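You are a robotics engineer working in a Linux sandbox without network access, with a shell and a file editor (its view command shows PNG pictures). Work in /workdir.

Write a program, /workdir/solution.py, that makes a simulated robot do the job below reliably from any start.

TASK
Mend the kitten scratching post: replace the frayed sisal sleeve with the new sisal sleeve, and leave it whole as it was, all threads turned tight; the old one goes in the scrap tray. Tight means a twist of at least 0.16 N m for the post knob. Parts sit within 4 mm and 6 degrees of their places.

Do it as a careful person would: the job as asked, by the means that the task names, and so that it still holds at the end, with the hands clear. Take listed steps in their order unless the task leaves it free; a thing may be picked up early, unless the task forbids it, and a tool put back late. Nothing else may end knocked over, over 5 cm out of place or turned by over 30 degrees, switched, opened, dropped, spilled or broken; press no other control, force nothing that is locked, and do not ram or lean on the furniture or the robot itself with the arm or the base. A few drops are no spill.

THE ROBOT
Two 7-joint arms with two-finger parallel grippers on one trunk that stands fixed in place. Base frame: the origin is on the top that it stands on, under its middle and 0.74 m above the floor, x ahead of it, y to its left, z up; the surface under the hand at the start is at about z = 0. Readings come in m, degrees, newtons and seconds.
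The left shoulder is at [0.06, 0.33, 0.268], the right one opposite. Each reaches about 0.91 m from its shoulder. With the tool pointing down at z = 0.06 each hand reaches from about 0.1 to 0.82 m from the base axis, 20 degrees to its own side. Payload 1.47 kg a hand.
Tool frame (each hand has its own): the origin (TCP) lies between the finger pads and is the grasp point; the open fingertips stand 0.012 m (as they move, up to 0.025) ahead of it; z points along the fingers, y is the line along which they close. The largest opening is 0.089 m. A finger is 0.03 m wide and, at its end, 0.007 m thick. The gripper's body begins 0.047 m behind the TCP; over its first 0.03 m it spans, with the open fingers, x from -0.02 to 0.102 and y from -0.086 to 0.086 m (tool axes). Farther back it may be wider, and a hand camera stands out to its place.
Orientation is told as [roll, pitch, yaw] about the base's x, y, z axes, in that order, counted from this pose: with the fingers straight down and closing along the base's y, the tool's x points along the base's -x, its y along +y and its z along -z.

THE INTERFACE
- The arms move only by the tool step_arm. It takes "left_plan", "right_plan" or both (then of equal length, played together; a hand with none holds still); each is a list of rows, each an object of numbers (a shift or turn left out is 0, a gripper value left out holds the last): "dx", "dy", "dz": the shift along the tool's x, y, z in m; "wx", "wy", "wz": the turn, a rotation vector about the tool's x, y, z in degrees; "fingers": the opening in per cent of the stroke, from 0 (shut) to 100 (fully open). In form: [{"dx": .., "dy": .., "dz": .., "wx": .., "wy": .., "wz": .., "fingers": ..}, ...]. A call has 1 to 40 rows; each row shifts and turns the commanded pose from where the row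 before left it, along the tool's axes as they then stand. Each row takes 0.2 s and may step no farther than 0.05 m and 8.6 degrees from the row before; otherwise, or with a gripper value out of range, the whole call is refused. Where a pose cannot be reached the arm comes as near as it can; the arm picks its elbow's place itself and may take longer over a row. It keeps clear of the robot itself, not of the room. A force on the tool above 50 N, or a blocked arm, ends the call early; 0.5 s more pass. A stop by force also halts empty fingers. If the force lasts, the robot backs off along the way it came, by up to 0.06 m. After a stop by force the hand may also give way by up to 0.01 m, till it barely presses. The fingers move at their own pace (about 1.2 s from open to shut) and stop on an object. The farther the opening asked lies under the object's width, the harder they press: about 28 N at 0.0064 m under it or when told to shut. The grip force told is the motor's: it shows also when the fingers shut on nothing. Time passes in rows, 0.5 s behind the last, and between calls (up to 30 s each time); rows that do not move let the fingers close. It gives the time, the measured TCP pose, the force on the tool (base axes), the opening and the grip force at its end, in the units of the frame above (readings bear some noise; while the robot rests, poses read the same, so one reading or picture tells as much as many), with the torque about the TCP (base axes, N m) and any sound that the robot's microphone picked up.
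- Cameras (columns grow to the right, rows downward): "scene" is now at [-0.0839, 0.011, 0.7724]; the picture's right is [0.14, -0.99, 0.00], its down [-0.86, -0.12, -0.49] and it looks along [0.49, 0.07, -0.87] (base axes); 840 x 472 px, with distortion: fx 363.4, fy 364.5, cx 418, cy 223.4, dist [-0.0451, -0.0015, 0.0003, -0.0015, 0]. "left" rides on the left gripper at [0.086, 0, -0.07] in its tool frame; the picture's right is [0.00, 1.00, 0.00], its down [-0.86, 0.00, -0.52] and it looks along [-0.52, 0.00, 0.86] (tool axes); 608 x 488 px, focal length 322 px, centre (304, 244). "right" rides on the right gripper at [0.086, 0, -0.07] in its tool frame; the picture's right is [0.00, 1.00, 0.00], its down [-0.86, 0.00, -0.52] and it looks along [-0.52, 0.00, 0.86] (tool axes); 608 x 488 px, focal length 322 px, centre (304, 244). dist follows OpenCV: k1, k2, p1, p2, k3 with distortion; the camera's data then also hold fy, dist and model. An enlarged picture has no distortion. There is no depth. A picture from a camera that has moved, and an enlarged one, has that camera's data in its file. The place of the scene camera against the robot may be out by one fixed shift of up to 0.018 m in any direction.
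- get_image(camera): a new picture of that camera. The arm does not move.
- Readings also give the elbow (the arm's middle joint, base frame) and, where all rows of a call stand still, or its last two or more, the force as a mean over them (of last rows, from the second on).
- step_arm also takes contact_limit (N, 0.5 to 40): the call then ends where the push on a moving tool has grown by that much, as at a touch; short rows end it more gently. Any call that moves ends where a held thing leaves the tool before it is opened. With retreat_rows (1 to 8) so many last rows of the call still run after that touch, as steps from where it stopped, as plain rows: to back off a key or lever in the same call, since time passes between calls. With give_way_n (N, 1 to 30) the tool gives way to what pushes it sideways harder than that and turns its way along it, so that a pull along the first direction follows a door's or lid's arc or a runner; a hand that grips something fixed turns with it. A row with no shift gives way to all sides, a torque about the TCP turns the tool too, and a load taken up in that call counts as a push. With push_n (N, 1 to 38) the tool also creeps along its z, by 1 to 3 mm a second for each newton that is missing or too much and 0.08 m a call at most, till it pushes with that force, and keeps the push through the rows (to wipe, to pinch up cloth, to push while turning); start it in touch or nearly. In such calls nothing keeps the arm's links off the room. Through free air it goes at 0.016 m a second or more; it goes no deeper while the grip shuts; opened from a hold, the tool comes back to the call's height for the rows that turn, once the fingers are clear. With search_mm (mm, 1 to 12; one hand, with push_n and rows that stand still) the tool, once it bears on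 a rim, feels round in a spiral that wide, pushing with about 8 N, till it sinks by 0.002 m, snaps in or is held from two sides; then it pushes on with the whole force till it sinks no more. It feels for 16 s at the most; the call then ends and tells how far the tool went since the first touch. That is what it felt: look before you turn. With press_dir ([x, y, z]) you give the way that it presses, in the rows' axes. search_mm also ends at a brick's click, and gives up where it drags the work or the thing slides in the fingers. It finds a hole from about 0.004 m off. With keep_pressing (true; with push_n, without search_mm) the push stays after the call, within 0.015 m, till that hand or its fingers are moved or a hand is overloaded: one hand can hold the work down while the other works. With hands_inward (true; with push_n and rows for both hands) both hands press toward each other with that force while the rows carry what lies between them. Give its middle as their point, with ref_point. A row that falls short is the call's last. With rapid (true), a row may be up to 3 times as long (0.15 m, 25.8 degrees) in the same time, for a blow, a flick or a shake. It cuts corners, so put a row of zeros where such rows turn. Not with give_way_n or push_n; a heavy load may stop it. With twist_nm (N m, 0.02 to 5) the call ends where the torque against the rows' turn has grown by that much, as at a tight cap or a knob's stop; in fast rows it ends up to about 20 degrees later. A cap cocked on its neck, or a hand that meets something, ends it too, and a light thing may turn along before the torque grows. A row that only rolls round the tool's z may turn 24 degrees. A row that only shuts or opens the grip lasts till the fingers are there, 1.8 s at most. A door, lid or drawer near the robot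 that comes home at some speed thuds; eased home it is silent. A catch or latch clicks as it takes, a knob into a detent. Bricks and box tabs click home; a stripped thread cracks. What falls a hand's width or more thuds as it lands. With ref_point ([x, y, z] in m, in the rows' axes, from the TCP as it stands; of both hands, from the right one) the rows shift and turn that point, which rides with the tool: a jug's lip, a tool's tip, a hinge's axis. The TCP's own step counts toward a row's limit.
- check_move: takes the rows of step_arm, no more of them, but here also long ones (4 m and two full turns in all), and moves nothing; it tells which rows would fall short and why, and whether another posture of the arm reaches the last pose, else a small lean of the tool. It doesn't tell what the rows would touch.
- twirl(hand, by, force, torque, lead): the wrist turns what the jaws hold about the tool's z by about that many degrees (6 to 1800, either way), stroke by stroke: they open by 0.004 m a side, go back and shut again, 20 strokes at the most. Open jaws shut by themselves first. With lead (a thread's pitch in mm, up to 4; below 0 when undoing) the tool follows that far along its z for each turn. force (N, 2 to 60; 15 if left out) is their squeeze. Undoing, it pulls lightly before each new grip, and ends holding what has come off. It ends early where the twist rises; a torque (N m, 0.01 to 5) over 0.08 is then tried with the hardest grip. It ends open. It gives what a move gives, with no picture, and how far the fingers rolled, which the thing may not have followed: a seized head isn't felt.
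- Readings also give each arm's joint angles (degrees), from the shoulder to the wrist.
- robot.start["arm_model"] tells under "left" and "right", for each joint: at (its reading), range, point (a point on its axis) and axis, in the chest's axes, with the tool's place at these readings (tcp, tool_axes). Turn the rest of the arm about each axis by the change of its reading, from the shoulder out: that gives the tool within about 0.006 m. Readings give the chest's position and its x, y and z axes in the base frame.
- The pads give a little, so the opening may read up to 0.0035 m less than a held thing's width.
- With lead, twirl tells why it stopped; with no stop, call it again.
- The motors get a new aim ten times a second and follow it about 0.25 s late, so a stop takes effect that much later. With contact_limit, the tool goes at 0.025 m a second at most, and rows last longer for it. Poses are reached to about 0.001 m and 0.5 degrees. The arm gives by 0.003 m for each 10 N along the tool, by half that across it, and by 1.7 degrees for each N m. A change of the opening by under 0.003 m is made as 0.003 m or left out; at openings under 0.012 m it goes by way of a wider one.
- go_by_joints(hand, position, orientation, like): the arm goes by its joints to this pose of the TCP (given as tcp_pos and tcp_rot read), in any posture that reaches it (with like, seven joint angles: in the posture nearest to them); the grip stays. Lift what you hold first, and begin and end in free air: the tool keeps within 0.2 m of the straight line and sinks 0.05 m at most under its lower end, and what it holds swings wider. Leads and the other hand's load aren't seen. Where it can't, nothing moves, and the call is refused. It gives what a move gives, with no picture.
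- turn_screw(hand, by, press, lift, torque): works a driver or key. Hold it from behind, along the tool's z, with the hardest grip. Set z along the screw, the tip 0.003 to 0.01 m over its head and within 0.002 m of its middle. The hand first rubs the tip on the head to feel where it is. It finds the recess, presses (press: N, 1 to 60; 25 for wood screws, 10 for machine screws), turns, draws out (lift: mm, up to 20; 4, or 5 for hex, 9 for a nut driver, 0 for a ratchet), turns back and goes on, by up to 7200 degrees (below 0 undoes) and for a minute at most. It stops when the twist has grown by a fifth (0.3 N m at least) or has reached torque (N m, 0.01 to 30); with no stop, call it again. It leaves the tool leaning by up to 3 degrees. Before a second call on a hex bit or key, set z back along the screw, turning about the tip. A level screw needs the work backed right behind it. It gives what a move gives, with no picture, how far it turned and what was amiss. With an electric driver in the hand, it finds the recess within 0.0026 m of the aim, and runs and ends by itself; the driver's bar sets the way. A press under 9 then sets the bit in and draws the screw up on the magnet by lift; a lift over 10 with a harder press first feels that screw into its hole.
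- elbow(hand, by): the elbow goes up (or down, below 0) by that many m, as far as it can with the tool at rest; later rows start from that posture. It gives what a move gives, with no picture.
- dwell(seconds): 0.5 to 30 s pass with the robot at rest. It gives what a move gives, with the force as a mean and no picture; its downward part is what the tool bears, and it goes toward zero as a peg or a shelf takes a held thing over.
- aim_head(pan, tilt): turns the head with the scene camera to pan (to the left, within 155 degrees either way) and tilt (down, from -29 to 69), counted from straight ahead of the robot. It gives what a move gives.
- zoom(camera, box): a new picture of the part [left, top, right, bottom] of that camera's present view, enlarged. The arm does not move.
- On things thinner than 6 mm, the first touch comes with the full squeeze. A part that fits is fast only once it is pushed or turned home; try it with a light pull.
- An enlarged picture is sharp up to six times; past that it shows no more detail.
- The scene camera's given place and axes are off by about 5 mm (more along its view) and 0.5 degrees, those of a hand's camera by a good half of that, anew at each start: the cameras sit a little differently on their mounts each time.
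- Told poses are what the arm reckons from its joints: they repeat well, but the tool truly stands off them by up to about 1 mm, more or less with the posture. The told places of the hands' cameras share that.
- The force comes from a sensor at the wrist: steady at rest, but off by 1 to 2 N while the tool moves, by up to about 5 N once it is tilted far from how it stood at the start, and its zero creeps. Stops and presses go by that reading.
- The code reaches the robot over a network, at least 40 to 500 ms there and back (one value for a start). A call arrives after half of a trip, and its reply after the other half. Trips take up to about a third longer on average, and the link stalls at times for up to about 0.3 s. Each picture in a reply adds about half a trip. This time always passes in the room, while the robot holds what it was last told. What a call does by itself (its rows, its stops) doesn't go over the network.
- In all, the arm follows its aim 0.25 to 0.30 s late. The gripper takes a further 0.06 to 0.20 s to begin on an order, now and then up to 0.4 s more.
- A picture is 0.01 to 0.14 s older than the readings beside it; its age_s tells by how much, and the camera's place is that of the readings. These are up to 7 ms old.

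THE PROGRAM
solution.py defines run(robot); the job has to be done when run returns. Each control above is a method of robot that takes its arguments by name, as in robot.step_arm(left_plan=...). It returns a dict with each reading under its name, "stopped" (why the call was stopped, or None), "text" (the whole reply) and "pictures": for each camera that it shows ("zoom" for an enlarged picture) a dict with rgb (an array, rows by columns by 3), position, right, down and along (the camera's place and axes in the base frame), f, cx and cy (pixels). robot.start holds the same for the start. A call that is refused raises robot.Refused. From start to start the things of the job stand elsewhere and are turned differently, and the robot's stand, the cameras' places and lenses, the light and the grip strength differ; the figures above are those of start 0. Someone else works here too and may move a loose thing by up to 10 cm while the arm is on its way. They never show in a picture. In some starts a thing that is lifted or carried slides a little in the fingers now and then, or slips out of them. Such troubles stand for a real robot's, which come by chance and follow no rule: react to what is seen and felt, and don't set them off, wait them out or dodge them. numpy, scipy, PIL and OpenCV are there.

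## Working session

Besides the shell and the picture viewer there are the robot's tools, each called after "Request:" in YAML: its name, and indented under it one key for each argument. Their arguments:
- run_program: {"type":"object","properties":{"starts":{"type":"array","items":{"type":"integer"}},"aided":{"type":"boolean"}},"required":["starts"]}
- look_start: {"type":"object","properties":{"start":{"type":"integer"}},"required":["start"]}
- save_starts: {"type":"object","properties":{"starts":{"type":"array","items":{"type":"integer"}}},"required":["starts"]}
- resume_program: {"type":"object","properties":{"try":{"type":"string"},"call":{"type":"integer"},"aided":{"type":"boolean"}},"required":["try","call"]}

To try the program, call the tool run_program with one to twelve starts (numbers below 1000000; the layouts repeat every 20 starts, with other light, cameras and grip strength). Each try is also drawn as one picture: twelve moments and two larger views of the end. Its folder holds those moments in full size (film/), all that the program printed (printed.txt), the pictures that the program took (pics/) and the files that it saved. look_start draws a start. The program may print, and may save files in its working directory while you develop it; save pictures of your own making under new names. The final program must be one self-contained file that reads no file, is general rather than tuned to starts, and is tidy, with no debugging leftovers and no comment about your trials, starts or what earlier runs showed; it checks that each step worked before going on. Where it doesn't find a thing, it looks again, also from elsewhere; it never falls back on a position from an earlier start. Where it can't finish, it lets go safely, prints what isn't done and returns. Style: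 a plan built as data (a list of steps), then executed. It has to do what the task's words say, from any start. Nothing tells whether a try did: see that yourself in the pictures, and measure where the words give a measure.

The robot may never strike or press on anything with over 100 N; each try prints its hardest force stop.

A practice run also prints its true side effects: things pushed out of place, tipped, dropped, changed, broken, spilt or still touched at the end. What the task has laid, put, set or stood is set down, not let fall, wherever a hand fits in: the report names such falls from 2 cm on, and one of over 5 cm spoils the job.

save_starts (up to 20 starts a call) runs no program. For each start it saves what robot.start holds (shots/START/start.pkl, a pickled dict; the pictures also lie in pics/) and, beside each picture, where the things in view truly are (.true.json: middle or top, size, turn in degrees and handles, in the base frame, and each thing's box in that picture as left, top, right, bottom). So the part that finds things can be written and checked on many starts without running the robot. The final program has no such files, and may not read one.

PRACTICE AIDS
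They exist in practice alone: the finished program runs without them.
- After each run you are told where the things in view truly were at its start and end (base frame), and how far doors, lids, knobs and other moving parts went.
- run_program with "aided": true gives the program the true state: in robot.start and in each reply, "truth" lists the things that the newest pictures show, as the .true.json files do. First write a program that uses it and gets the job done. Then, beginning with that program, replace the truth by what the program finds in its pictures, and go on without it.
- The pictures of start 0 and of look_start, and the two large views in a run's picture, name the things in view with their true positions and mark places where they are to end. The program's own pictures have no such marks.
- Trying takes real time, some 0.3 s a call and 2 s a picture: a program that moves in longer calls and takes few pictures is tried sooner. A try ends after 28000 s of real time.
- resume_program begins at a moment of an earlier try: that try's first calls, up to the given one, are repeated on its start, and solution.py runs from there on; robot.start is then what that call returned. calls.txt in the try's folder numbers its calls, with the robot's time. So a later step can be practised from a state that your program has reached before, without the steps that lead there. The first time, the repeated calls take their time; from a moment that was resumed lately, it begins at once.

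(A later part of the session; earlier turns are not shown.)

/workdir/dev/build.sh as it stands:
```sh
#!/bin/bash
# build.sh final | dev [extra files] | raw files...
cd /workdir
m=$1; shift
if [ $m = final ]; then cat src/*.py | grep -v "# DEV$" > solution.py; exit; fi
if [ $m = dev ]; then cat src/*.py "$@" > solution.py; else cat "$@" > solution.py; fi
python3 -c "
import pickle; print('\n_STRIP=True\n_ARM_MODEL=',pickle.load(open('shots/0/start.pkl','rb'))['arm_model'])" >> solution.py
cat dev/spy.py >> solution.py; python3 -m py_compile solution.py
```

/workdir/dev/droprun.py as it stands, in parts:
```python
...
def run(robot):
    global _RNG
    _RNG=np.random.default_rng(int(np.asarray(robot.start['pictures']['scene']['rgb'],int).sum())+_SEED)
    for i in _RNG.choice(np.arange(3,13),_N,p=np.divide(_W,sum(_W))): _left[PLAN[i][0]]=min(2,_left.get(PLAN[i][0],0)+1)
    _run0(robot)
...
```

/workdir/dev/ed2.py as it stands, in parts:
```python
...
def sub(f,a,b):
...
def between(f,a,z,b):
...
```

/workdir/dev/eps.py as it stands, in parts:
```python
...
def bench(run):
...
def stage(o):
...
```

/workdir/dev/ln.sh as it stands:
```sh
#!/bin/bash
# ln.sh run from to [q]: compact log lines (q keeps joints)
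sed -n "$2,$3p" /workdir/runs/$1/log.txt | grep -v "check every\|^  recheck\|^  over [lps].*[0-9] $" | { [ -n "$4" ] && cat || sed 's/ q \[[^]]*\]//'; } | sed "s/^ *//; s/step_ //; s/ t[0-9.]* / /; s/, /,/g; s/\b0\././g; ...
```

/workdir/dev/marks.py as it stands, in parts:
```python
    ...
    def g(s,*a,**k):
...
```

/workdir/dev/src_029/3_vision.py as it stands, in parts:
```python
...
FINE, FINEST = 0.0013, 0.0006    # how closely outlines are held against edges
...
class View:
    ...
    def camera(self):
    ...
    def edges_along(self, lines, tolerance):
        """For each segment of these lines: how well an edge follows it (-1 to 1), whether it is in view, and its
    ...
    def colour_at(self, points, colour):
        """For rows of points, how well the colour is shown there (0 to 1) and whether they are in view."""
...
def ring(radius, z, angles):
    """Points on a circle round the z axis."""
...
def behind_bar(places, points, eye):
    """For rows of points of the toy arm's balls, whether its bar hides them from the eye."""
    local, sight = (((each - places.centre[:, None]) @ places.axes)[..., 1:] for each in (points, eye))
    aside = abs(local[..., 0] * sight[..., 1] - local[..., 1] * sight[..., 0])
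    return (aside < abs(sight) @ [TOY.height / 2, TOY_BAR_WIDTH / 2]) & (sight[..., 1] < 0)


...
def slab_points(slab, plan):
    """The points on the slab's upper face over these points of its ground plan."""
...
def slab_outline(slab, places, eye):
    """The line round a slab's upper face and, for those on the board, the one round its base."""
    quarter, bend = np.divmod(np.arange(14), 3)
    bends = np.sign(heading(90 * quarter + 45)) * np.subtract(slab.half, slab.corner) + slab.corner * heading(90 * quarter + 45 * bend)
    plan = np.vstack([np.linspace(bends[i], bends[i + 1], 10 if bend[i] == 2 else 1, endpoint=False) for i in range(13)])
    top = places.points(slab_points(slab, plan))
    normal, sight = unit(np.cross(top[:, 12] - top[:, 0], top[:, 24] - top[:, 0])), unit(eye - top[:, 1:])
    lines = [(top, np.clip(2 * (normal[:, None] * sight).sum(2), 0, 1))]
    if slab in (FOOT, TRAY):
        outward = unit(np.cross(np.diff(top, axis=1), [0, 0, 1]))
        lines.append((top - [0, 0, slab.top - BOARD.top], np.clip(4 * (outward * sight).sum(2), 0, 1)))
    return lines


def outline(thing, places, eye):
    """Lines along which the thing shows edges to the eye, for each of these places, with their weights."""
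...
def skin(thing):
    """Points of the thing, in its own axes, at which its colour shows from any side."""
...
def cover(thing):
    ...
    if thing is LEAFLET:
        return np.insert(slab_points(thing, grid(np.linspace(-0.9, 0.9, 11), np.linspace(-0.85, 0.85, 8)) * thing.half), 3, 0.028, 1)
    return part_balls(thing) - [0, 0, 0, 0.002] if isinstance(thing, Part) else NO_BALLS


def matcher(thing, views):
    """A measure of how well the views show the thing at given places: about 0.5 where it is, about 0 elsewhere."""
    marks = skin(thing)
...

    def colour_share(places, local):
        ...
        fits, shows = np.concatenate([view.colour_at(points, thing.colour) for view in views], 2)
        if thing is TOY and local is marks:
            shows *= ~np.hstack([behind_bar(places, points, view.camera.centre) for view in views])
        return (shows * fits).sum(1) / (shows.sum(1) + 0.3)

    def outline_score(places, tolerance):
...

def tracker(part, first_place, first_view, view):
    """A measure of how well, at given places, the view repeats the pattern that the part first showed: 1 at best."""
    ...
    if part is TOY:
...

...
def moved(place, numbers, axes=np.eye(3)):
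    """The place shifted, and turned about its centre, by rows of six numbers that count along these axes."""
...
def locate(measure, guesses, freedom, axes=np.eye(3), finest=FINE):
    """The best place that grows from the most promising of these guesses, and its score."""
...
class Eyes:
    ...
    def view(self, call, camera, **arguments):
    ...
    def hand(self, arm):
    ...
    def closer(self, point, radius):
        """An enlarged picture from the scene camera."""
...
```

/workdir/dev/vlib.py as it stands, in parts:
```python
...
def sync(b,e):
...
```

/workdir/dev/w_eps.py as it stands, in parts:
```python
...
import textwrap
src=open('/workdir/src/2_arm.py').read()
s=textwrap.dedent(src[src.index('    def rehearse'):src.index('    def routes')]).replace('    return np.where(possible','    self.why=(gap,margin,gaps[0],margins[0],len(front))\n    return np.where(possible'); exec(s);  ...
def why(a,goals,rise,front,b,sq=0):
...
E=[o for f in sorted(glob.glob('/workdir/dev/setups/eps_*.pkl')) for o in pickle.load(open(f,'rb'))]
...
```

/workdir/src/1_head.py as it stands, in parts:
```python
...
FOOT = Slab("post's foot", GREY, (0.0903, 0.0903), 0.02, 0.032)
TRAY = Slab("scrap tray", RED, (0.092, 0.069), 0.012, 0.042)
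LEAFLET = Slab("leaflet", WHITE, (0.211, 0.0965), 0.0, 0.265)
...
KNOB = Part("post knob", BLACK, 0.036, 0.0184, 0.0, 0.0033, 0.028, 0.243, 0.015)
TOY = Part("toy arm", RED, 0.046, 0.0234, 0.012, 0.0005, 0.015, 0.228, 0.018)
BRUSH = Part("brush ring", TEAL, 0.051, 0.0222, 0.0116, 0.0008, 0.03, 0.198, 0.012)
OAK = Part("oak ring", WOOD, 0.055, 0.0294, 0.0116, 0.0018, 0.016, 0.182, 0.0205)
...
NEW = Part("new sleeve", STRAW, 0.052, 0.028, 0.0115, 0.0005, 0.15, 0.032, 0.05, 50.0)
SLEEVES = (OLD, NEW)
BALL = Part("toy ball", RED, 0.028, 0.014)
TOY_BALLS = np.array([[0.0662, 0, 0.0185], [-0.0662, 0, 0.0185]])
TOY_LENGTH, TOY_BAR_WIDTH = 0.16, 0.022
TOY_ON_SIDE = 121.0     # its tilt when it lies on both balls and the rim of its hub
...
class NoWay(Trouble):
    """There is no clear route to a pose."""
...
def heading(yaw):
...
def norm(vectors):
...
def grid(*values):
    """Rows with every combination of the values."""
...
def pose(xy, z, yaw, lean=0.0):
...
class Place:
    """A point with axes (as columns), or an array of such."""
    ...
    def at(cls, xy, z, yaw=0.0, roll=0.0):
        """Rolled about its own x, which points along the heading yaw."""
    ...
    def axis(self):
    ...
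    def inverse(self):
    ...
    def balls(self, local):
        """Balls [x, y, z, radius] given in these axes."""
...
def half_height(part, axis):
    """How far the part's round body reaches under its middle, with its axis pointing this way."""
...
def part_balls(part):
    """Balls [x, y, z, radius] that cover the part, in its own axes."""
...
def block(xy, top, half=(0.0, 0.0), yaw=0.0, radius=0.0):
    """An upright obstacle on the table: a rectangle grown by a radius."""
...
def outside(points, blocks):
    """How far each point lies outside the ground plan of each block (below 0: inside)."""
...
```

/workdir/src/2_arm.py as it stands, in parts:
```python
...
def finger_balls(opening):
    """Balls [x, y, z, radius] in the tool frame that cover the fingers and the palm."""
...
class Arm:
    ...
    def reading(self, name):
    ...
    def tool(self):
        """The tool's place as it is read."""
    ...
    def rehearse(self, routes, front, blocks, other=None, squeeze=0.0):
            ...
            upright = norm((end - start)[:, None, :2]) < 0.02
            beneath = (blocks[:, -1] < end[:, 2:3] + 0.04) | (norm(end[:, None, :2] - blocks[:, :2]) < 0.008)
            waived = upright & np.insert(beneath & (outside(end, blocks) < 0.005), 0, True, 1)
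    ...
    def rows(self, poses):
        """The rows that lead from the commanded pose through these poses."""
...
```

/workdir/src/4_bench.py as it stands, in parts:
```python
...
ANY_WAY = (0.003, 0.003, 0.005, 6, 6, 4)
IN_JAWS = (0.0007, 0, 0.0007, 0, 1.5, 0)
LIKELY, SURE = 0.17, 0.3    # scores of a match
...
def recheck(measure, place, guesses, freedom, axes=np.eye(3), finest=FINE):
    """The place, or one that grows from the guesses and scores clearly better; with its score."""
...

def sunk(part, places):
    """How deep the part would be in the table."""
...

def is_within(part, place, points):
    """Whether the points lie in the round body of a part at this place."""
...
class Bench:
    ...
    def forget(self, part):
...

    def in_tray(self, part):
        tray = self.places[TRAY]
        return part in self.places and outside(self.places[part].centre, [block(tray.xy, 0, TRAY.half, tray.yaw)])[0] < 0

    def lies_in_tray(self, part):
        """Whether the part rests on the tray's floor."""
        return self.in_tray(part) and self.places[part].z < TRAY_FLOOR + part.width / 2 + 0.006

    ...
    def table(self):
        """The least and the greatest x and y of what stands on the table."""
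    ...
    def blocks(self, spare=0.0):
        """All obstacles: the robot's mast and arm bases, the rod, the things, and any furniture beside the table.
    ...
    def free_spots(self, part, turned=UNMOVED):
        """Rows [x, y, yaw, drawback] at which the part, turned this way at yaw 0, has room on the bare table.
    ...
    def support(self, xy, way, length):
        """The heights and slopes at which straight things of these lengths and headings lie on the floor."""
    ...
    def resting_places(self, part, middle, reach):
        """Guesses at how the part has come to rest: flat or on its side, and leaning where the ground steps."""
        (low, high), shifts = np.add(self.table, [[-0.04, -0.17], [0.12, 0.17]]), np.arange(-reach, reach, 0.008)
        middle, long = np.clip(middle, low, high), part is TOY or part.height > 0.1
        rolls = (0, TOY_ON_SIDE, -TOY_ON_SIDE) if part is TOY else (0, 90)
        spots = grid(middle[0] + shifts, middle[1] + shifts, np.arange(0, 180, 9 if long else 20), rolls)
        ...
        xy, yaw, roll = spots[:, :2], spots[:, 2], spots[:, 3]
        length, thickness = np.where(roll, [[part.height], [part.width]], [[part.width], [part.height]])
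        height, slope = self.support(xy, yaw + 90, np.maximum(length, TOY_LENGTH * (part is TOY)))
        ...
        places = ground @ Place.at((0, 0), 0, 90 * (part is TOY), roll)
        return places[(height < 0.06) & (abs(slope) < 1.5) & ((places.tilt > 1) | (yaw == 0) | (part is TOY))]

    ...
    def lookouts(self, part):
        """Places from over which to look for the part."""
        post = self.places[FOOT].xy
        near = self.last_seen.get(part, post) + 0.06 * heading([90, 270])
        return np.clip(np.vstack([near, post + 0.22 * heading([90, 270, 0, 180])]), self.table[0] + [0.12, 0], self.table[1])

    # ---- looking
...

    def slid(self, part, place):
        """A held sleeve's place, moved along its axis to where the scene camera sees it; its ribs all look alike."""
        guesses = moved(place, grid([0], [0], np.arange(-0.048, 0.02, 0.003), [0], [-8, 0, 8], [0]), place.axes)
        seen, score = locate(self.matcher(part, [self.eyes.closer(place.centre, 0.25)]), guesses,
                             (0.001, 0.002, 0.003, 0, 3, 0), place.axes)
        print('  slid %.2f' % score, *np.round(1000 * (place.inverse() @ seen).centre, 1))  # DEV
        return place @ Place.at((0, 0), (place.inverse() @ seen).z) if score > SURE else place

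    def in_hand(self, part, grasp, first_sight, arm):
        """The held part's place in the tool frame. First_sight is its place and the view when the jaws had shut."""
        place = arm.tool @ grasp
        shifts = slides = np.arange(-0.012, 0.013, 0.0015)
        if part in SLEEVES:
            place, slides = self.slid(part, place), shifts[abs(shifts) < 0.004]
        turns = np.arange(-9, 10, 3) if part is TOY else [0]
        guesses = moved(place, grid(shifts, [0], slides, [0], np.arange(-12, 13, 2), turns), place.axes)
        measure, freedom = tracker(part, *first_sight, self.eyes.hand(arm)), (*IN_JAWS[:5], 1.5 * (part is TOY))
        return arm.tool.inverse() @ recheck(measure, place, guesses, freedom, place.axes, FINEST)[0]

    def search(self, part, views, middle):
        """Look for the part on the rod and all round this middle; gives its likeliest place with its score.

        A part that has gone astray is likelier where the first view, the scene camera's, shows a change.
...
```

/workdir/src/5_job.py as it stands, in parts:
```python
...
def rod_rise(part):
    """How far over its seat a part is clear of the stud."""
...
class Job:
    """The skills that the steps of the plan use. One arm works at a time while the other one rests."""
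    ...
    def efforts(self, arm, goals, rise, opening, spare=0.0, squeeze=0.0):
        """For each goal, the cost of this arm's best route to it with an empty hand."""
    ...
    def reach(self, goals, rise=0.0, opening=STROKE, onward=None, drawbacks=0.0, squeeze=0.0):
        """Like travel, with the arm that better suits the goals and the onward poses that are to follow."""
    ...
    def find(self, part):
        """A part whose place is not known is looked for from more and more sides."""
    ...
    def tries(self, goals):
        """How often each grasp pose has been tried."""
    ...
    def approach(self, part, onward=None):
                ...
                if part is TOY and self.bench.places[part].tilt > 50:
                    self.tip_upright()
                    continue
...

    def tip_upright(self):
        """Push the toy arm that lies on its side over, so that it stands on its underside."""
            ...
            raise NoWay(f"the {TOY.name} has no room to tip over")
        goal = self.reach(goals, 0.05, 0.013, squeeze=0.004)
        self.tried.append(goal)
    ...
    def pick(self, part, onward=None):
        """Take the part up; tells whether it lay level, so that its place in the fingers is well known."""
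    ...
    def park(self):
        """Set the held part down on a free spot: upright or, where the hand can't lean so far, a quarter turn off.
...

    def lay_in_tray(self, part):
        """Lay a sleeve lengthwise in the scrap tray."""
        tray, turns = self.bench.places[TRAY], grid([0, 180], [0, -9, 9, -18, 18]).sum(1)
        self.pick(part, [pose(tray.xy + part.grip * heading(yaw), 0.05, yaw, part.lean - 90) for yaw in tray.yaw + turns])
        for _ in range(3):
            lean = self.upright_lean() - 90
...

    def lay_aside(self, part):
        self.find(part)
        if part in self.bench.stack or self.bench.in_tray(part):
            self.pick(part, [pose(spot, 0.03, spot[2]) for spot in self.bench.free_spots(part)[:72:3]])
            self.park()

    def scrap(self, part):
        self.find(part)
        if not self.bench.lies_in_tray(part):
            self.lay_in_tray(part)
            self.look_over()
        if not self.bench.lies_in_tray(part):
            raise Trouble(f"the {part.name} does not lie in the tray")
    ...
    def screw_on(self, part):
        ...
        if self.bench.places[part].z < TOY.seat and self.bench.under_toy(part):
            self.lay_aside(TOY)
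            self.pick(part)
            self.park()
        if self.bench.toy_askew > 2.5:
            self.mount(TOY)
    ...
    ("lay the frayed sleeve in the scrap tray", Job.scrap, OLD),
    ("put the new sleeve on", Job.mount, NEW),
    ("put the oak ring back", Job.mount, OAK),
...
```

```bash
cd /workdir && cat > /tmp/a.py <<'E'
import sys; sys.argv=['x']
exec(open('/workdir/dev/w_eps.py').read())
L,b=bench('030_start6'); sync(b,L[52]); P=b.forget(NEW); LINK.now=L[52]['now']
for a in ARMS: a.aim=a.tool
a=ARMS[0]; print(a.reading('joint angles'),a.pose); g=a.tool.inverse()@P; front=np.vstack([finger_balls(.066),g.balls(part_balls(NEW))])
why(a,np.array([pose((.29,.07),.157,y,50) for y in range(-90,270,36)]),rod_rise(NEW),front,b)
E
python3 /tmp/a.py; bash dev/ln.sh 030_start9 428 441 | cut -c1-110
```

```text
[ 42.8  51.   31.5  60.2  17.5 101.4  58.4] [  0.203   0.216   0.205 190.824  49.7  ]
  r -90/50:J4,J8 -54/50:f9=-11,J8 -18/50:f9=0,J8 18/50:h9=-8,J8 54/50:h9=-17,J6,J8 90/50:OK5 126/50:OK4 162/50:f9=1 -162/50:J8 -126/50:J8
== put oak ring back 749.1
#263 l [.5577,.1551,.1032] [.2,.1,-87.0] F [.2,.1,.4] w .0829 .1 
#264 pic91 l confirm oak ring
confirm oak ring .55 [.5574 .1555 .008 ] 0 -84.9
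#265 l [.5576,.1552,.1035] [.2,.1,-84.7] F [.2,.2,.4] w .0829 .1 
#266 l [.558,.1554,.0298] [.3,.0,-84.6] F [.3,.5,3.9] w .0835 1.0 
T oak ring [.609,.151,.008] -163.0 0
#267 pic92 l put oak ring back
#268 l [.5598,.1545,.033] [.5,-.1,-84.6] F [2.3,-.3,6.2] w .0474 1.7 
T oak ring [.58,.147,.008] -163.0 0
put oak ring back: fingers do not hold oak ring
== let go safely 763.9
```

```bash
cd /workdir && cat > /tmp/e.py <<'E'
exec(open('/workdir/dev/ed2.py').read())
V,H='3_vision.py','1_head.py'
between(B,'    def slid(self','    def search','''    def slid(self, part, place):
        """How far along its axis the scene camera sees a held sleeve to be from this place."""
        guesses = moved(place, grid([0], [0], np.arange(-0.048, 0.02, 0.003), [0], [-8, 0, 8], [0]), place.axes)
        seen, score = locate(self.matcher(part, [self.eyes.closer(place.centre, 0.25)]), guesses,
                             (0.001, 0.002, 0.003, 0, 3, 0), place.axes)
        print('  slid %.2f' % score, *np.round(1000 * (place.inverse() @ seen).centre, 1))  # DEV
        return (place.inverse() @ seen).z if score > SURE else 0.0

    def in_hand(self, part, grasp, first_sight, arm):
        """The held part's place in the tool frame. First_sight is its place and the view when the jaws had shut.

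        A sleeve's ribs all look alike to the hand's camera, so the scene camera checks on one that has moved.
        """
        expected, measure = arm.tool @ grasp, tracker(part, *first_sight, self.eyes.hand(arm))
        place, score = track(part, measure, expected, 0.012)
        if part in SLEEVES and (score < 0.5 or norm(place.centre - expected.centre) > 0.001):
            slide = self.slid(part, place)
            if abs(slide) > 0.008:
                place, _ = track(part, measure, place @ Place.at((0, 0), slide), 0.003)
        return arm.tool.inverse() @ place

''')
between(B,'def sunk(','def is_within','''def track(part, measure, place, slide):
    """A held part's place and its score, if it has not slid along its axis by more than this."""
    shifts, turns = np.linspace(-0.012, 0.012, 17), np.arange(-9, 10, 3) if part is TOY else [0]
    changes = grid(shifts, [0], shifts[abs(shifts) < slide + 0.001], [0], np.arange(-12, 13, 2), turns)
    freedom = (*IN_JAWS[:5], 1.5 * (part is TOY))
    return recheck(measure, place, moved(place, changes, place.axes), freedom, place.axes, FINEST)


def depth_of(part, places):
    """How far the whole part reaches under its middle."""
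    depth = half_height(part, places.axis)
    if part is TOY:
        depth = np.maximum(depth, BALL.radius - (places.axes[..., 2, :] @ TOY_BALLS.T).min(-1))
    return depth


def sunk(part, places):
    """How deep the part would be in the table."""
    return np.maximum(depth_of(part, places) - places.z - 0.002, 0)


''')
sub(B,'(0, TOY_ON_SIDE, -TOY_ON_SIDE) if','(0, TOY_ON_SIDE, -TOY_ON_SIDE, 180) if')
between(B,'        length, thickness = np.where','        return places[(height < 0.06)','''        length, rolled = np.where(roll, part.height, part.width), Place.at((0, 0), 0, 90 * (part is TOY), roll)
        height, slope = self.support(xy, yaw + 90, np.maximum(length, TOY_LENGTH * (part is TOY)))
        z = height + np.hypot(1, slope) * depth_of(part, rolled)
        places = Place.at(xy, z, yaw, np.degrees(np.arctan(slope))) @ rolled
''')
sub(B,'[[-0.04, -0.17], [0.12, 0.17]]','[[-0.04, -0.21], [0.12, 0.21]]')
sub(B,'''    def in_tray(self, part):
        tray = self.places[TRAY]
        return part in self.places and outside(self.places[part].centre, [block(tray.xy, 0, TRAY.half, tray.yaw)])[0] < 0
''','''    def is_over(self, part, slab, margin=0.0):
        plan = block(self.places[slab].xy, 0, slab.half, self.places[slab].yaw)
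        return part in self.places and outside(self.places[part].centre, [plan])[0] < margin
''')
sub(B,'self.in_tray(part)','self.is_over(part, TRAY)')
sub(A,'blocks[:, :2]) < 0.008)','blocks[:, :2]) < 0.016)')
between(J,'    def lay_aside(self','    def scrap','''    def lay_aside(self, part):
        self.find(part)
        if part in self.bench.stack or self.bench.is_over(part, TRAY, 0.03):
            self.move_aside(part)

    def clear_foot(self, *parts):
        for part in parts:
            self.find(part)
            if self.bench.is_over(part, FOOT, 0.03):
                self.move_aside(part)

''')
sub(J,'''    def lay_in_tray(self''','''    def move_aside(self, part):
        self.pick(part, [pose(spot, 0.03, spot[2]) for spot in self.bench.free_spots(part)[:72:3]])
        self.park()

    def lay_in_tray(self''')
sub(J,'''            self.lay_aside(TOY)
            self.pick(part)
            self.park()
''','''            self.move_aside(TOY)
            self.move_aside(part)
''')
sub(J,'''    ("put the new sleeve on"''','''    ("take what has fallen on the foot off it", Job.clear_foot, TOY, BRUSH, OAK, KNOB),
    ("put the new sleeve on"''')
between(J,'    def tip_upright(self','        goal = self.reach(goals, 0.05, 0.013','''    def tip_over(self):
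        """Push the toy arm over: from its balls onto its side, or from its side onto its underside."""
        place = self.bench.places[TOY]
        ways = heading(place.yaw + np.array([90, -90]))
        room = outside(place.xy + 0.08 * ways, self.bench.blocks()).min(1)
        away = ways[np.argmax(room if place.tilt > 170 else -ways @ place.axis[:2])]
        z = place.z - depth_of(TOY, place) + 0.058
        goals = np.array([pose(place.xy - 0.042 * away, z, place.yaw + turn) for turn in (0, 180)])
        if 10 < abs(place.tilt - TOY_ON_SIDE) and place.tilt < 170 or self.tries(goals).any():
            raise NoWay(f"the {TOY.name} has no room to tip over")
''')
sub(J,'self.tip_upright()','self.tip_over()')
sub(V,'''        if thing is TOY and local is marks:
            shows *= ~np.hstack([behind_bar(places, points, view.camera.centre) for view in views])
''','''        if thing is TOY and local is marks:
            hidden = np.hstack([behind_bar(places, points, view.camera.centre) for view in views])
            fits, shows = np.where(hidden, 1.0, fits), shows * np.where(hidden, 0.15, 1.0)
''')
E
python3 /tmp/e.py; export OMP_NUM_THREADS=1; python3 dev/eps.py 030 > /tmp/eps030.txt; cut -d'|' -f1 /tmp/eps030.txt | sed 's/0\././g; s/, /,/g; s/fit //' | awk '{$1=$1+70; print}' | paste -s -d'|'
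```

```text
70 0 pos [.326,.123,.046] 180 2mm 176 .36|71 0 fra [.338,-.108,.057] 78 1mm 76 .42|72 0 fra [.34,-.117,.057] 78 1mm 77 .40|73 0 toy [.343,.006,.036] 165 13mm 160 .29|74 0 toy [.423,-.286,.02] 180 13mm 179 .42|75 1 oak [.302,-.252,.008] 0 4mm 4 .42|76 1 new [.152,.206,.033] 95 3mm 94 .36|77 1 bru [.29,.07,.213] 0 2mm 2 .46|78 1 toy [.414,-.099,.019] 133 15mm 132 .31|79 1 toy [.359,-.234,.017] 120 13mm 118 .40|80 1 toy [.336,-.257,.02] 0 11mm 0 .57|81 10 fra [.318,-.114,.056] 103 2mm 103 .40|82 10 bru [.359,-.221,.026] 90 1mm 85 .33|83 13 oak [.446,-.034,.024] 48 2mm 48 .34|84 13 fra [.304,-.103,.04] 90 1mm 89 .45|85 13 new [.286,.281,.036] 90 2mm 89 .36|86 13 toy [.469,.293,.02] 0 10mm 2 .54|87 13 toy [.471,.287,.02] 0 10mm 1 .55|88 13 toy [.457,.279,.02] 0 10mm 1 .55|89 13 pos [.412,-.005,.014] 0 6mm 1 .42|90 14 bru [.247,-.507,.015] 180 3mm 176 .51|91 14 new [.295,.236,.036] 90 4mm 89 .43|92 14 oak [.295,-.226,.036] 140 2mm 134 .40|93 14 toy [.416,-.059,.018] 130 12mm 129 .40|94 14 toy [.431,-.226,.025] 7 12mm 7 .53|95 15 fra [.299,-.178,.04] 90 2mm 87 .53|96 15 new [.289,.021,.107] 0 2mm 1 .48|97 17 bru [.274,-.044,.036] 90 1mm 87 .35|98 17 fra [.336,-.103,.058] 105 4mm 104 .40|99 17 fra [.285,-.125,.04] 90 2mm 89 .57|100 17 bru [.274,-.044,.036] 90 1mm 87 .29|101 2 pos [.411,-.244,.014] 0 2mm 2 .39|102 2 fra [.262,-.177,.055] 78 2mm 76 .56|103 2 oak [.29,.019,.19] 0 1mm 5 .44|104 2 toy [.481,.331,.02] 0 10mm 1 .56|105 2 pos [.35,-.041,.046] 180 2mm 175 .36|106 5 toy [.492,-.245,.02] 0 10mm 0 .55|107 5 bru [.455,.065,.021] 163 5mm 169 .51|108 5 bru [.469,.031,.026] 90 2mm 87 .30|109 5 bru [.568,.609,.015] 0 5mm 1 .38|110 6 fra [.281,-.125,.04] 90 3mm 90 .55|111 6 new [.306,.215,.085] 0 2mm 0 .57|112 6 bru [.447,.198,.015] 180 2mm 178 .52|113 6 pos [.413,-.028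,.014] 0 2mm 2 .50|114 6 pos [.43,-.017,.014] 180 2mm 178 .50|115 8 pos [.575,-.27,.018] 90 4mm 87 .19|116 8 bru [.292,.017,.062] 123 1mm 122 .45|117 9 pos [.489,-.169,.018] 90 4mm 90 .34|118 9 fra [.481,.156,.075] 0 3mm 0 .43|119 9 fra [.355,-.147,.075] 0 2mm 0 .44|120 9 oak [.602,.149,.008] 0 4mm 4 .43|121 9 pos [.48,-.141,.018] 90 2mm 89 .35|122 9 pos [.402,-.129,.014] 0 1mm 1 .55
```

```bash
cd /workdir && export OMP_NUM_THREADS=1; (python3 dev/v_eps.py 2 73 74 78 79 93 94 8 9 33 36 & python3 dev/v_eps.py 2 34 37 50 51 52 62 86 115 108 90; wait) | paste -s -d'|'
```

```text
Still running in the background as job /tmp/bash_jobs.1000/c5a7862fad7f (pid 5794).
```

```bash
cat /tmp/bash_jobs.1000/c5a7862fad7f/stdout
```

```text
34 toy 0.47 0mm 3° 96s|73 toy X0.09 202mm 57° 97s|74 toy 0.36 0mm 1° 81s|37 toy 0.30 1mm 6° 84s|50 toy 0.39 3mm 4° 89s|78 toy 0.27 1mm 1° 92s|51 toy 0.34 4mm 3° 74s|79 toy 0.36 0mm 2° 83s|52 toy 0.31 2mm 5° 82s|93 toy 0.32 0mm 3° 100s|62 toy 0.53 0mm 0° 94s|94 toy 0.49 2mm 7° 87s|86 toy 0.50 3mm 2° 77s|115 pos 0.18 4mm 5° 10s|108 bru 0.31 1mm 4° 9s|90 bru 0.14 2mm 3° 7s|8 toy 0.59 0mm 1° 84s|9 toy 0.48 2mm 0° 86s|33 toy 0.45 1mm 1° 87s|36 toy 0.40 1mm 2° 88s
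```

```bash
cd /workdir && export OMP_NUM_THREADS=1; sed -i 's/np.where(hidden, 0.15, 1.0)/np.where(hidden, 0.05, 1.0)/' src/3_vision.py; (python3 dev/v_eps.py 2 73 74 78 & python3 dev/v_eps.py 2 37 52 51; wait) | paste -s -d'|'; cat > /tmp/a.py <<'E'
import sys,cProfile,pstats; sys.argv=['x']
exec(open('/workdir/dev/w_eps.py').read())
o=E[74]; L,b,p,S,H=stage(o); b.last_seen[p]=np.zeros(2)
cProfile.run('b.search(p,[S]+H[:2],H[1].camera.xy)','/tmp/prof'); pstats.Stats('/tmp/prof').sort_stats('cumtime').print_stats(22)
E
python3 /tmp/a.py | grep "src\|built" | awk '{print $1,$2,$4,$6}' | sed 's#/workdir/src/##' | paste -s -d'|'
```

```text
37 toy 0.30 1mm 6° 65s|73 toy X0.10 138mm 44° 70s|52 toy 0.31 3mm 5° 67s|74 toy 0.35 0mm 1° 69s|51 toy 0.34 4mm 3° 57s|78 toy 0.27 0mm 1° 66s
1 0.000 65.306 {built-in|1 0.003 65.306 4_bench.py:370(search)|4 0.097 60.123 3_vision.py:313(locate)|625 0.054 59.632 4_bench.py:378(measure)|625 0.009 58.265 4_bench.py:241(measure)|625 0.042 57.872 3_vision.py:227(measure)|10 0.004 53.991 3_vision.py:308(rate)|709 0.007 53.987 3_vision.py:310(<genexpr>)|1 0.000 53.461 4_bench.py:306(settle)|549 1.959 48.194 3_vision.py:212(outline_score)|14823 4.607 31.123 3_vision.py:78(edges_along)|19504 12.617 13.041 3_vision.py:42(project)|1647 0.008 12.292 3_vision.py:171(outline)|1647 0.676 12.283 3_vision.py:136(toy_outline)|1250 0.375 9.591 3_vision.py:204(colour_share)|39002 0.205 7.981 3_vision.py:14(sample)|3750 0.783 7.419 3_vision.py:92(colour_at)|20 0.032 6.728 3_vision.py:290(refine)|2 0.000 6.544 4_bench.py:14(recheck)|21417 1.465 6.486 1_head.py:118(unit)
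```

```bash
cd /workdir; grep -nv "# DEV$" src/*.py | awk -F: '{l=$0; sub(/^[^:]*:[^:]*:/,"",l); if (length(l)>120) print $0}' | sed 's#src/##'; python3 -m pyflakes --version; python3 -m pycodestyle --version
```

```text
2_arm.py:106:        return np.vstack([np.column_stack([centres[0], radii]), np.insert(upper, 3, self.LINK_RADIUS, 1), [*points[1], 0.09]])
3_vision.py:25:        self.told = Place(np.array(picture["position"]), np.column_stack([picture[key] for key in ("right", "down", "along")]))
3_vision.py:31:            maps = cv2.initUndistortRectifyMap(lens, np.array(picture["dist"], float), None, lens, rgb.shape[1::-1], cv2.CV_32F)
3_vision.py:123:    far = ring(widest, np.r_[side, [-end] * 9, side[::-1]], flank * np.r_[0 * side - 1, np.linspace(-1, 1, 9), 0 * side + 1])
3_vision.py:160:    bends = np.sign(heading(90 * quarter + 45)) * np.subtract(slab.half, slab.corner) + slab.corner * heading(90 * quarter + 45 * bend)
3_vision.py:161:    plan = np.vstack([np.linspace(bends[i], bends[i + 1], 10 if bend[i] == 2 else 1, endpoint=False) for i in range(13)])
3_vision.py:193:        return np.insert(slab_points(thing, grid(np.linspace(-0.9, 0.9, 11), np.linspace(-0.85, 0.85, 8)) * thing.half), 3, 0.028, 1)
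3_vision.py:200:    beside = slab_points(LEAFLET, np.vstack([grid([-1.12, 1.12], [-0.9, -0.5]), grid(np.linspace(-0.9, 0.9, 6), [-1.2])])
3_vision.py:220:                followed, followed_way = followed + (shown * fits).sum(1), followed_way + (shown * fits * directions).sum(1)
3_vision.py:392:                rows += [(ought / ought[2] - seen / seen[2])[:2] * view.focal / 0.7, [(norm(ought) / norm(seen) - 1) / 0.01]]
4_bench.py:223:        return np.clip(np.vstack([near, post + 0.22 * heading([90, 270, 0, 180])]), self.table[0] + [0.12, 0], self.table[1])
4_bench.py:271:                sight, aside = np.linalg.svd((rough.centre - view.camera.centre)[None])[2].T, np.arange(-0.039, 0.04, 0.003)
4_bench.py:315:        return recheck(lambda places, tolerance: measure(places, tolerance) - 20 * sunk(part, places), place, rolled, ANY_WAY)
5_job.py:168:                extras[arm] = drawbacks + (self.efforts(arm, onward, 0.2, opening) + (turns / 110) ** 2).min(1, initial=50)
5_job.py:459:        self.pick(part, [pose(tray.xy + part.grip * heading(yaw), 0.05, yaw, part.lean - 90) for yaw in tray.yaw + turns])
python3.13: No module named pyflakes
python3.13: No module named pycodestyle
```

```bash
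cd /workdir && cat > /tmp/e.py <<'E'
exec(open('/workdir/dev/ed2.py').read())
V,H='3_vision.py','1_head.py'
sub(A,'''        return np.vstack([np.column_stack([centres[0], radii]), np.insert(upper, 3, self.LINK_RADIUS, 1), [*points[1], 0.09]])
''','''        shoulder = [*points[1], 0.09]
        return np.vstack([np.column_stack([centres[0], radii]), np.insert(upper, 3, self.LINK_RADIUS, 1), shoulder])
''')
sub(V,'''        self.told = Place(np.array(picture["position"]), np.column_stack([picture[key] for key in ("right", "down", "along")]))
''','''        axes = np.column_stack([picture[key] for key in ("right", "down", "along")])
        self.told = Place(np.array(picture["position"]), axes)
''')
sub(V,'''            maps = cv2.initUndistortRectifyMap(lens, np.array(picture["dist"], float), None, lens, rgb.shape[1::-1], cv2.CV_32F)
''','''            distortion = np.array(picture["dist"], float)
            maps = cv2.initUndistortRectifyMap(lens, distortion, None, lens, rgb.shape[1::-1], cv2.CV_32F)
''')
sub(V,'''    far = ring(widest, np.r_[side, [-end] * 9, side[::-1]], flank * np.r_[0 * side - 1, np.linspace(-1, 1, 9), 0 * side + 1])
''','''    sweep = np.pad(np.linspace(-1, 1, 9), len(side), "edge")
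    far = ring(widest, np.r_[side, [-end] * 9, side[::-1]], flank * sweep)
''')
between(V,'    bends = np.sign(heading(90 * quarter','    top = places.points','''    bends = np.sign(heading(90 * quarter + 45)) * np.subtract(slab.half, slab.corner)
    bends += slab.corner * heading(90 * quarter + 45 * bend)
    counts = np.where(bend == 2, 10, 1)
    plan = np.vstack([np.linspace(*stretch, endpoint=False) for stretch in zip(bends, bends[1:], counts)])
''')
between(V,'        return np.insert(slab_points(thing, grid','    return part_balls(thing) -','''        plan = grid(np.linspace(-0.9, 0.9, 11), np.linspace(-0.85, 0.85, 8)) * thing.half
        return np.insert(slab_points(thing, plan), 3, 0.028, 1)
''')
between(V,'def matcher(thing, views):','def tracker(','''def colour_share(thing, views, places, marks):
    """For each place, the share of these marks at which the views show the thing's colour, as far as it can show."""
    points = places.points(marks)
    fits, shows = np.concatenate([view.colour_at(points, thing.colour) for view in views], 2)
    if thing is TOY:
        hidden = np.hstack([behind_bar(places, points, view.camera.centre) for view in views])
        fits, shows = np.where(hidden, 1.0, fits), shows * np.where(hidden, 0.05, 1.0)
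    return (shows * fits).sum(1) / (shows.sum(1) + 0.3)


def outline_score(thing, views, places, tolerance):
    """For each place, how well edges follow the outline. For a part, edges that all run one way count little."""
    scores = witnesses = 0
    for view in views:
        followed = seen = whole = followed_way = seen_way = 0
        for line, weight in outline(thing, places, view.camera.centre):
            fits, shows, directions = view.edges_along(line, tolerance)
            shown = weight * shows
            whole += np.broadcast_to(weight, shows.shape).sum(1)
            seen += shown.sum(1)
            seen_way += (shown * directions).sum(1)
            followed += (shown * fits).sum(1)
            followed_way += (shown * fits * directions).sum(1)
        one_sided = 0.85 * abs(followed_way - seen_way * followed / (seen + 1)) * isinstance(thing, Part)
        enough = np.maximum(32, 0.6 * whole)
        scores += (followed - one_sided) / (np.maximum(seen, enough) + 4)
        witnesses += np.minimum(seen / enough, 1)
    return scores / np.maximum(witnesses, min(1 + len(views), 4) / 2)


def matcher(thing, views):
    """A measure of how well the views show the thing at given places: about 0.5 where it is, about 0 elsewhere.

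    The leaflet's colour must end at its edges, and the toy arm's must not show on its bar.
    """
    marks, bar = skin(thing), grid([-0.044, -0.032, 0.032, 0.044], [0], [0])
    beside = np.vstack([grid([-1.12, 1.12], [-0.9, -0.5]), grid(np.linspace(-0.9, 0.9, 6), [-1.2])]) * LEAFLET.half

    def measure(places, tolerance):
        coloured, scores = colour_share(thing, views, places, marks), np.zeros(len(places.z))
        if thing is LEAFLET:
            coloured *= 1 - colour_share(thing, views, places, slab_points(LEAFLET, beside))
        if thing is TOY:
            coloured *= np.minimum(1.4 - colour_share(thing, views, places, bar), 1)
        if (coloured > 0.3).any():
            scores[coloured > 0.3] = outline_score(thing, views, places[coloured > 0.3], tolerance)
        return (scores + 0.2) * coloured - 0.2

    return measure


''')
sub(V,'''"""For rows of points of the toy arm's balls, whether its bar hides them from the eye."""''','''"""For rows of points, whether they belong to the toy arm's balls and its bar hides them from the eye."""''')
sub(V,'''    return (aside < abs(sight) @ [TOY.height / 2, TOY_BAR_WIDTH / 2]) & (sight[..., 1] < 0)''','''    return (aside < abs(sight) @ [TOY.height / 2, TOY_BAR_WIDTH / 2]) & (sight[..., 1] < 0) & (local[..., 1] > 0.001)''')
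sub(V,'''                rows += [(ought / ought[2] - seen / seen[2])[:2] * view.focal / 0.7, [(norm(ought) / norm(seen) - 1) / 0.01]]
''','''                rows.append((ought / ought[2] - seen / seen[2])[:2] * view.focal / 0.7)
                rows.append([(norm(ought) / norm(seen) - 1) / 0.01])
''')
sub(B,'''        post = self.places[FOOT].xy
        near = self.last_seen.get(part, post) + 0.06 * heading([90, 270])
        return np.clip(np.vstack([near, post + 0.22 * heading([90, 270, 0, 180])]), self.table[0] + [0.12, 0], self.table[1])
''','''        (low, high), post = self.table, self.places[FOOT].xy
        near = self.last_seen.get(part, post) + 0.06 * heading([90, 270])
        return np.clip(np.vstack([near, post + 0.22 * heading([90, 270, 0, 180])]), low + [0.12, 0], high)
''')
sub(B,'''                sight, aside = np.linalg.svd((rough.centre - view.camera.centre)[None])[2].T, np.arange(-0.039, 0.04, 0.003)
''','''                sight = np.linalg.svd((rough.centre - view.camera.centre)[None])[2].T
                aside = np.arange(-0.039, 0.04, 0.003)
''')
sub(B,'''        return recheck(lambda places, tolerance: measure(places, tolerance) - 20 * sunk(part, places), place, rolled, ANY_WAY)
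''','''        return recheck(lambda places, tolerance: measure(places, tolerance) - 20 * sunk(part, places),
                       place, rolled, ANY_WAY)
''')
sub(J,'''                extras[arm] = drawbacks + (self.efforts(arm, onward, 0.2, opening) + (turns / 110) ** 2).min(1, initial=50)
''','''                going_on = self.efforts(arm, onward, 0.2, opening) + (turns / 110) ** 2
                extras[arm] = drawbacks + going_on.min(1, initial=50)
''')
sub(J,'''        self.pick(part, [pose(tray.xy + part.grip * heading(yaw), 0.05, yaw, part.lean - 90) for yaw in tray.yaw + turns])
''','''        onward = [pose(tray.xy + part.grip * heading(yaw), 0.05, yaw, part.lean - 90) for yaw in tray.yaw + turns]
        self.pick(part, onward)
''')
sub(J,'if 10 < abs(place.tilt - TOY_ON_SIDE) and place.tilt < 170 or self.tries(goals).any():','if min(abs(place.tilt - TOY_ON_SIDE), 180 - place.tilt) > 10 or self.tries(goals).any():')
E
python3 /tmp/e.py; export OMP_NUM_THREADS=1; (python3 dev/v_eps.py 2 52 115 & python3 dev/v_survey.py 0 9 104; wait); sed -i 's/np.arange(3,13)/[3,4,5,6,7,9,10,11,12,13]/' dev/droprun.py; bash dev/fakeall.sh
```

```text
3 min score [0.22 0.56 0.3  0.41 0.19] med [0.33 0.58 0.34 0.41 0.21] max err [21.887 17.711 19.497 19.497 29.445] [1.698 0.958 0.534 0.731 0.717]
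52 toy 0.31 2mm 5° 70s
115 pos 0.18 4mm 5° 10s
Still running in the background as job /tmp/bash_jobs.1000/dbf089009065 (pid 6144).
```

```bash
cd /workdir && tail -1 /tmp/bash_jobs.1000/dbf089009065/stdout; bash dev/build.sh final; python3 -m py_compile solution.py; wc -l solution.py; cp solution.py dev/final_031.py
```

```text
0 ok 321.2|1 ok 301.6|2 ok 336.0|3   untwist|ok 302.6|4 ok 318.4|5 ok 320.2|6 ok 323.0|7   untwist|ok 303.4|8 ok 315.2|9 ok 307.8|10 ok 321.6|11 ok 302.6|12 ok 299.8|13 ok 320.2|14 ok 304.0|15 ok 291.4|16   untwist|ok 332.6|17 ok 317.0|18   untwist|ok 324.6|19 ok 303.6
1971 solution.py
```

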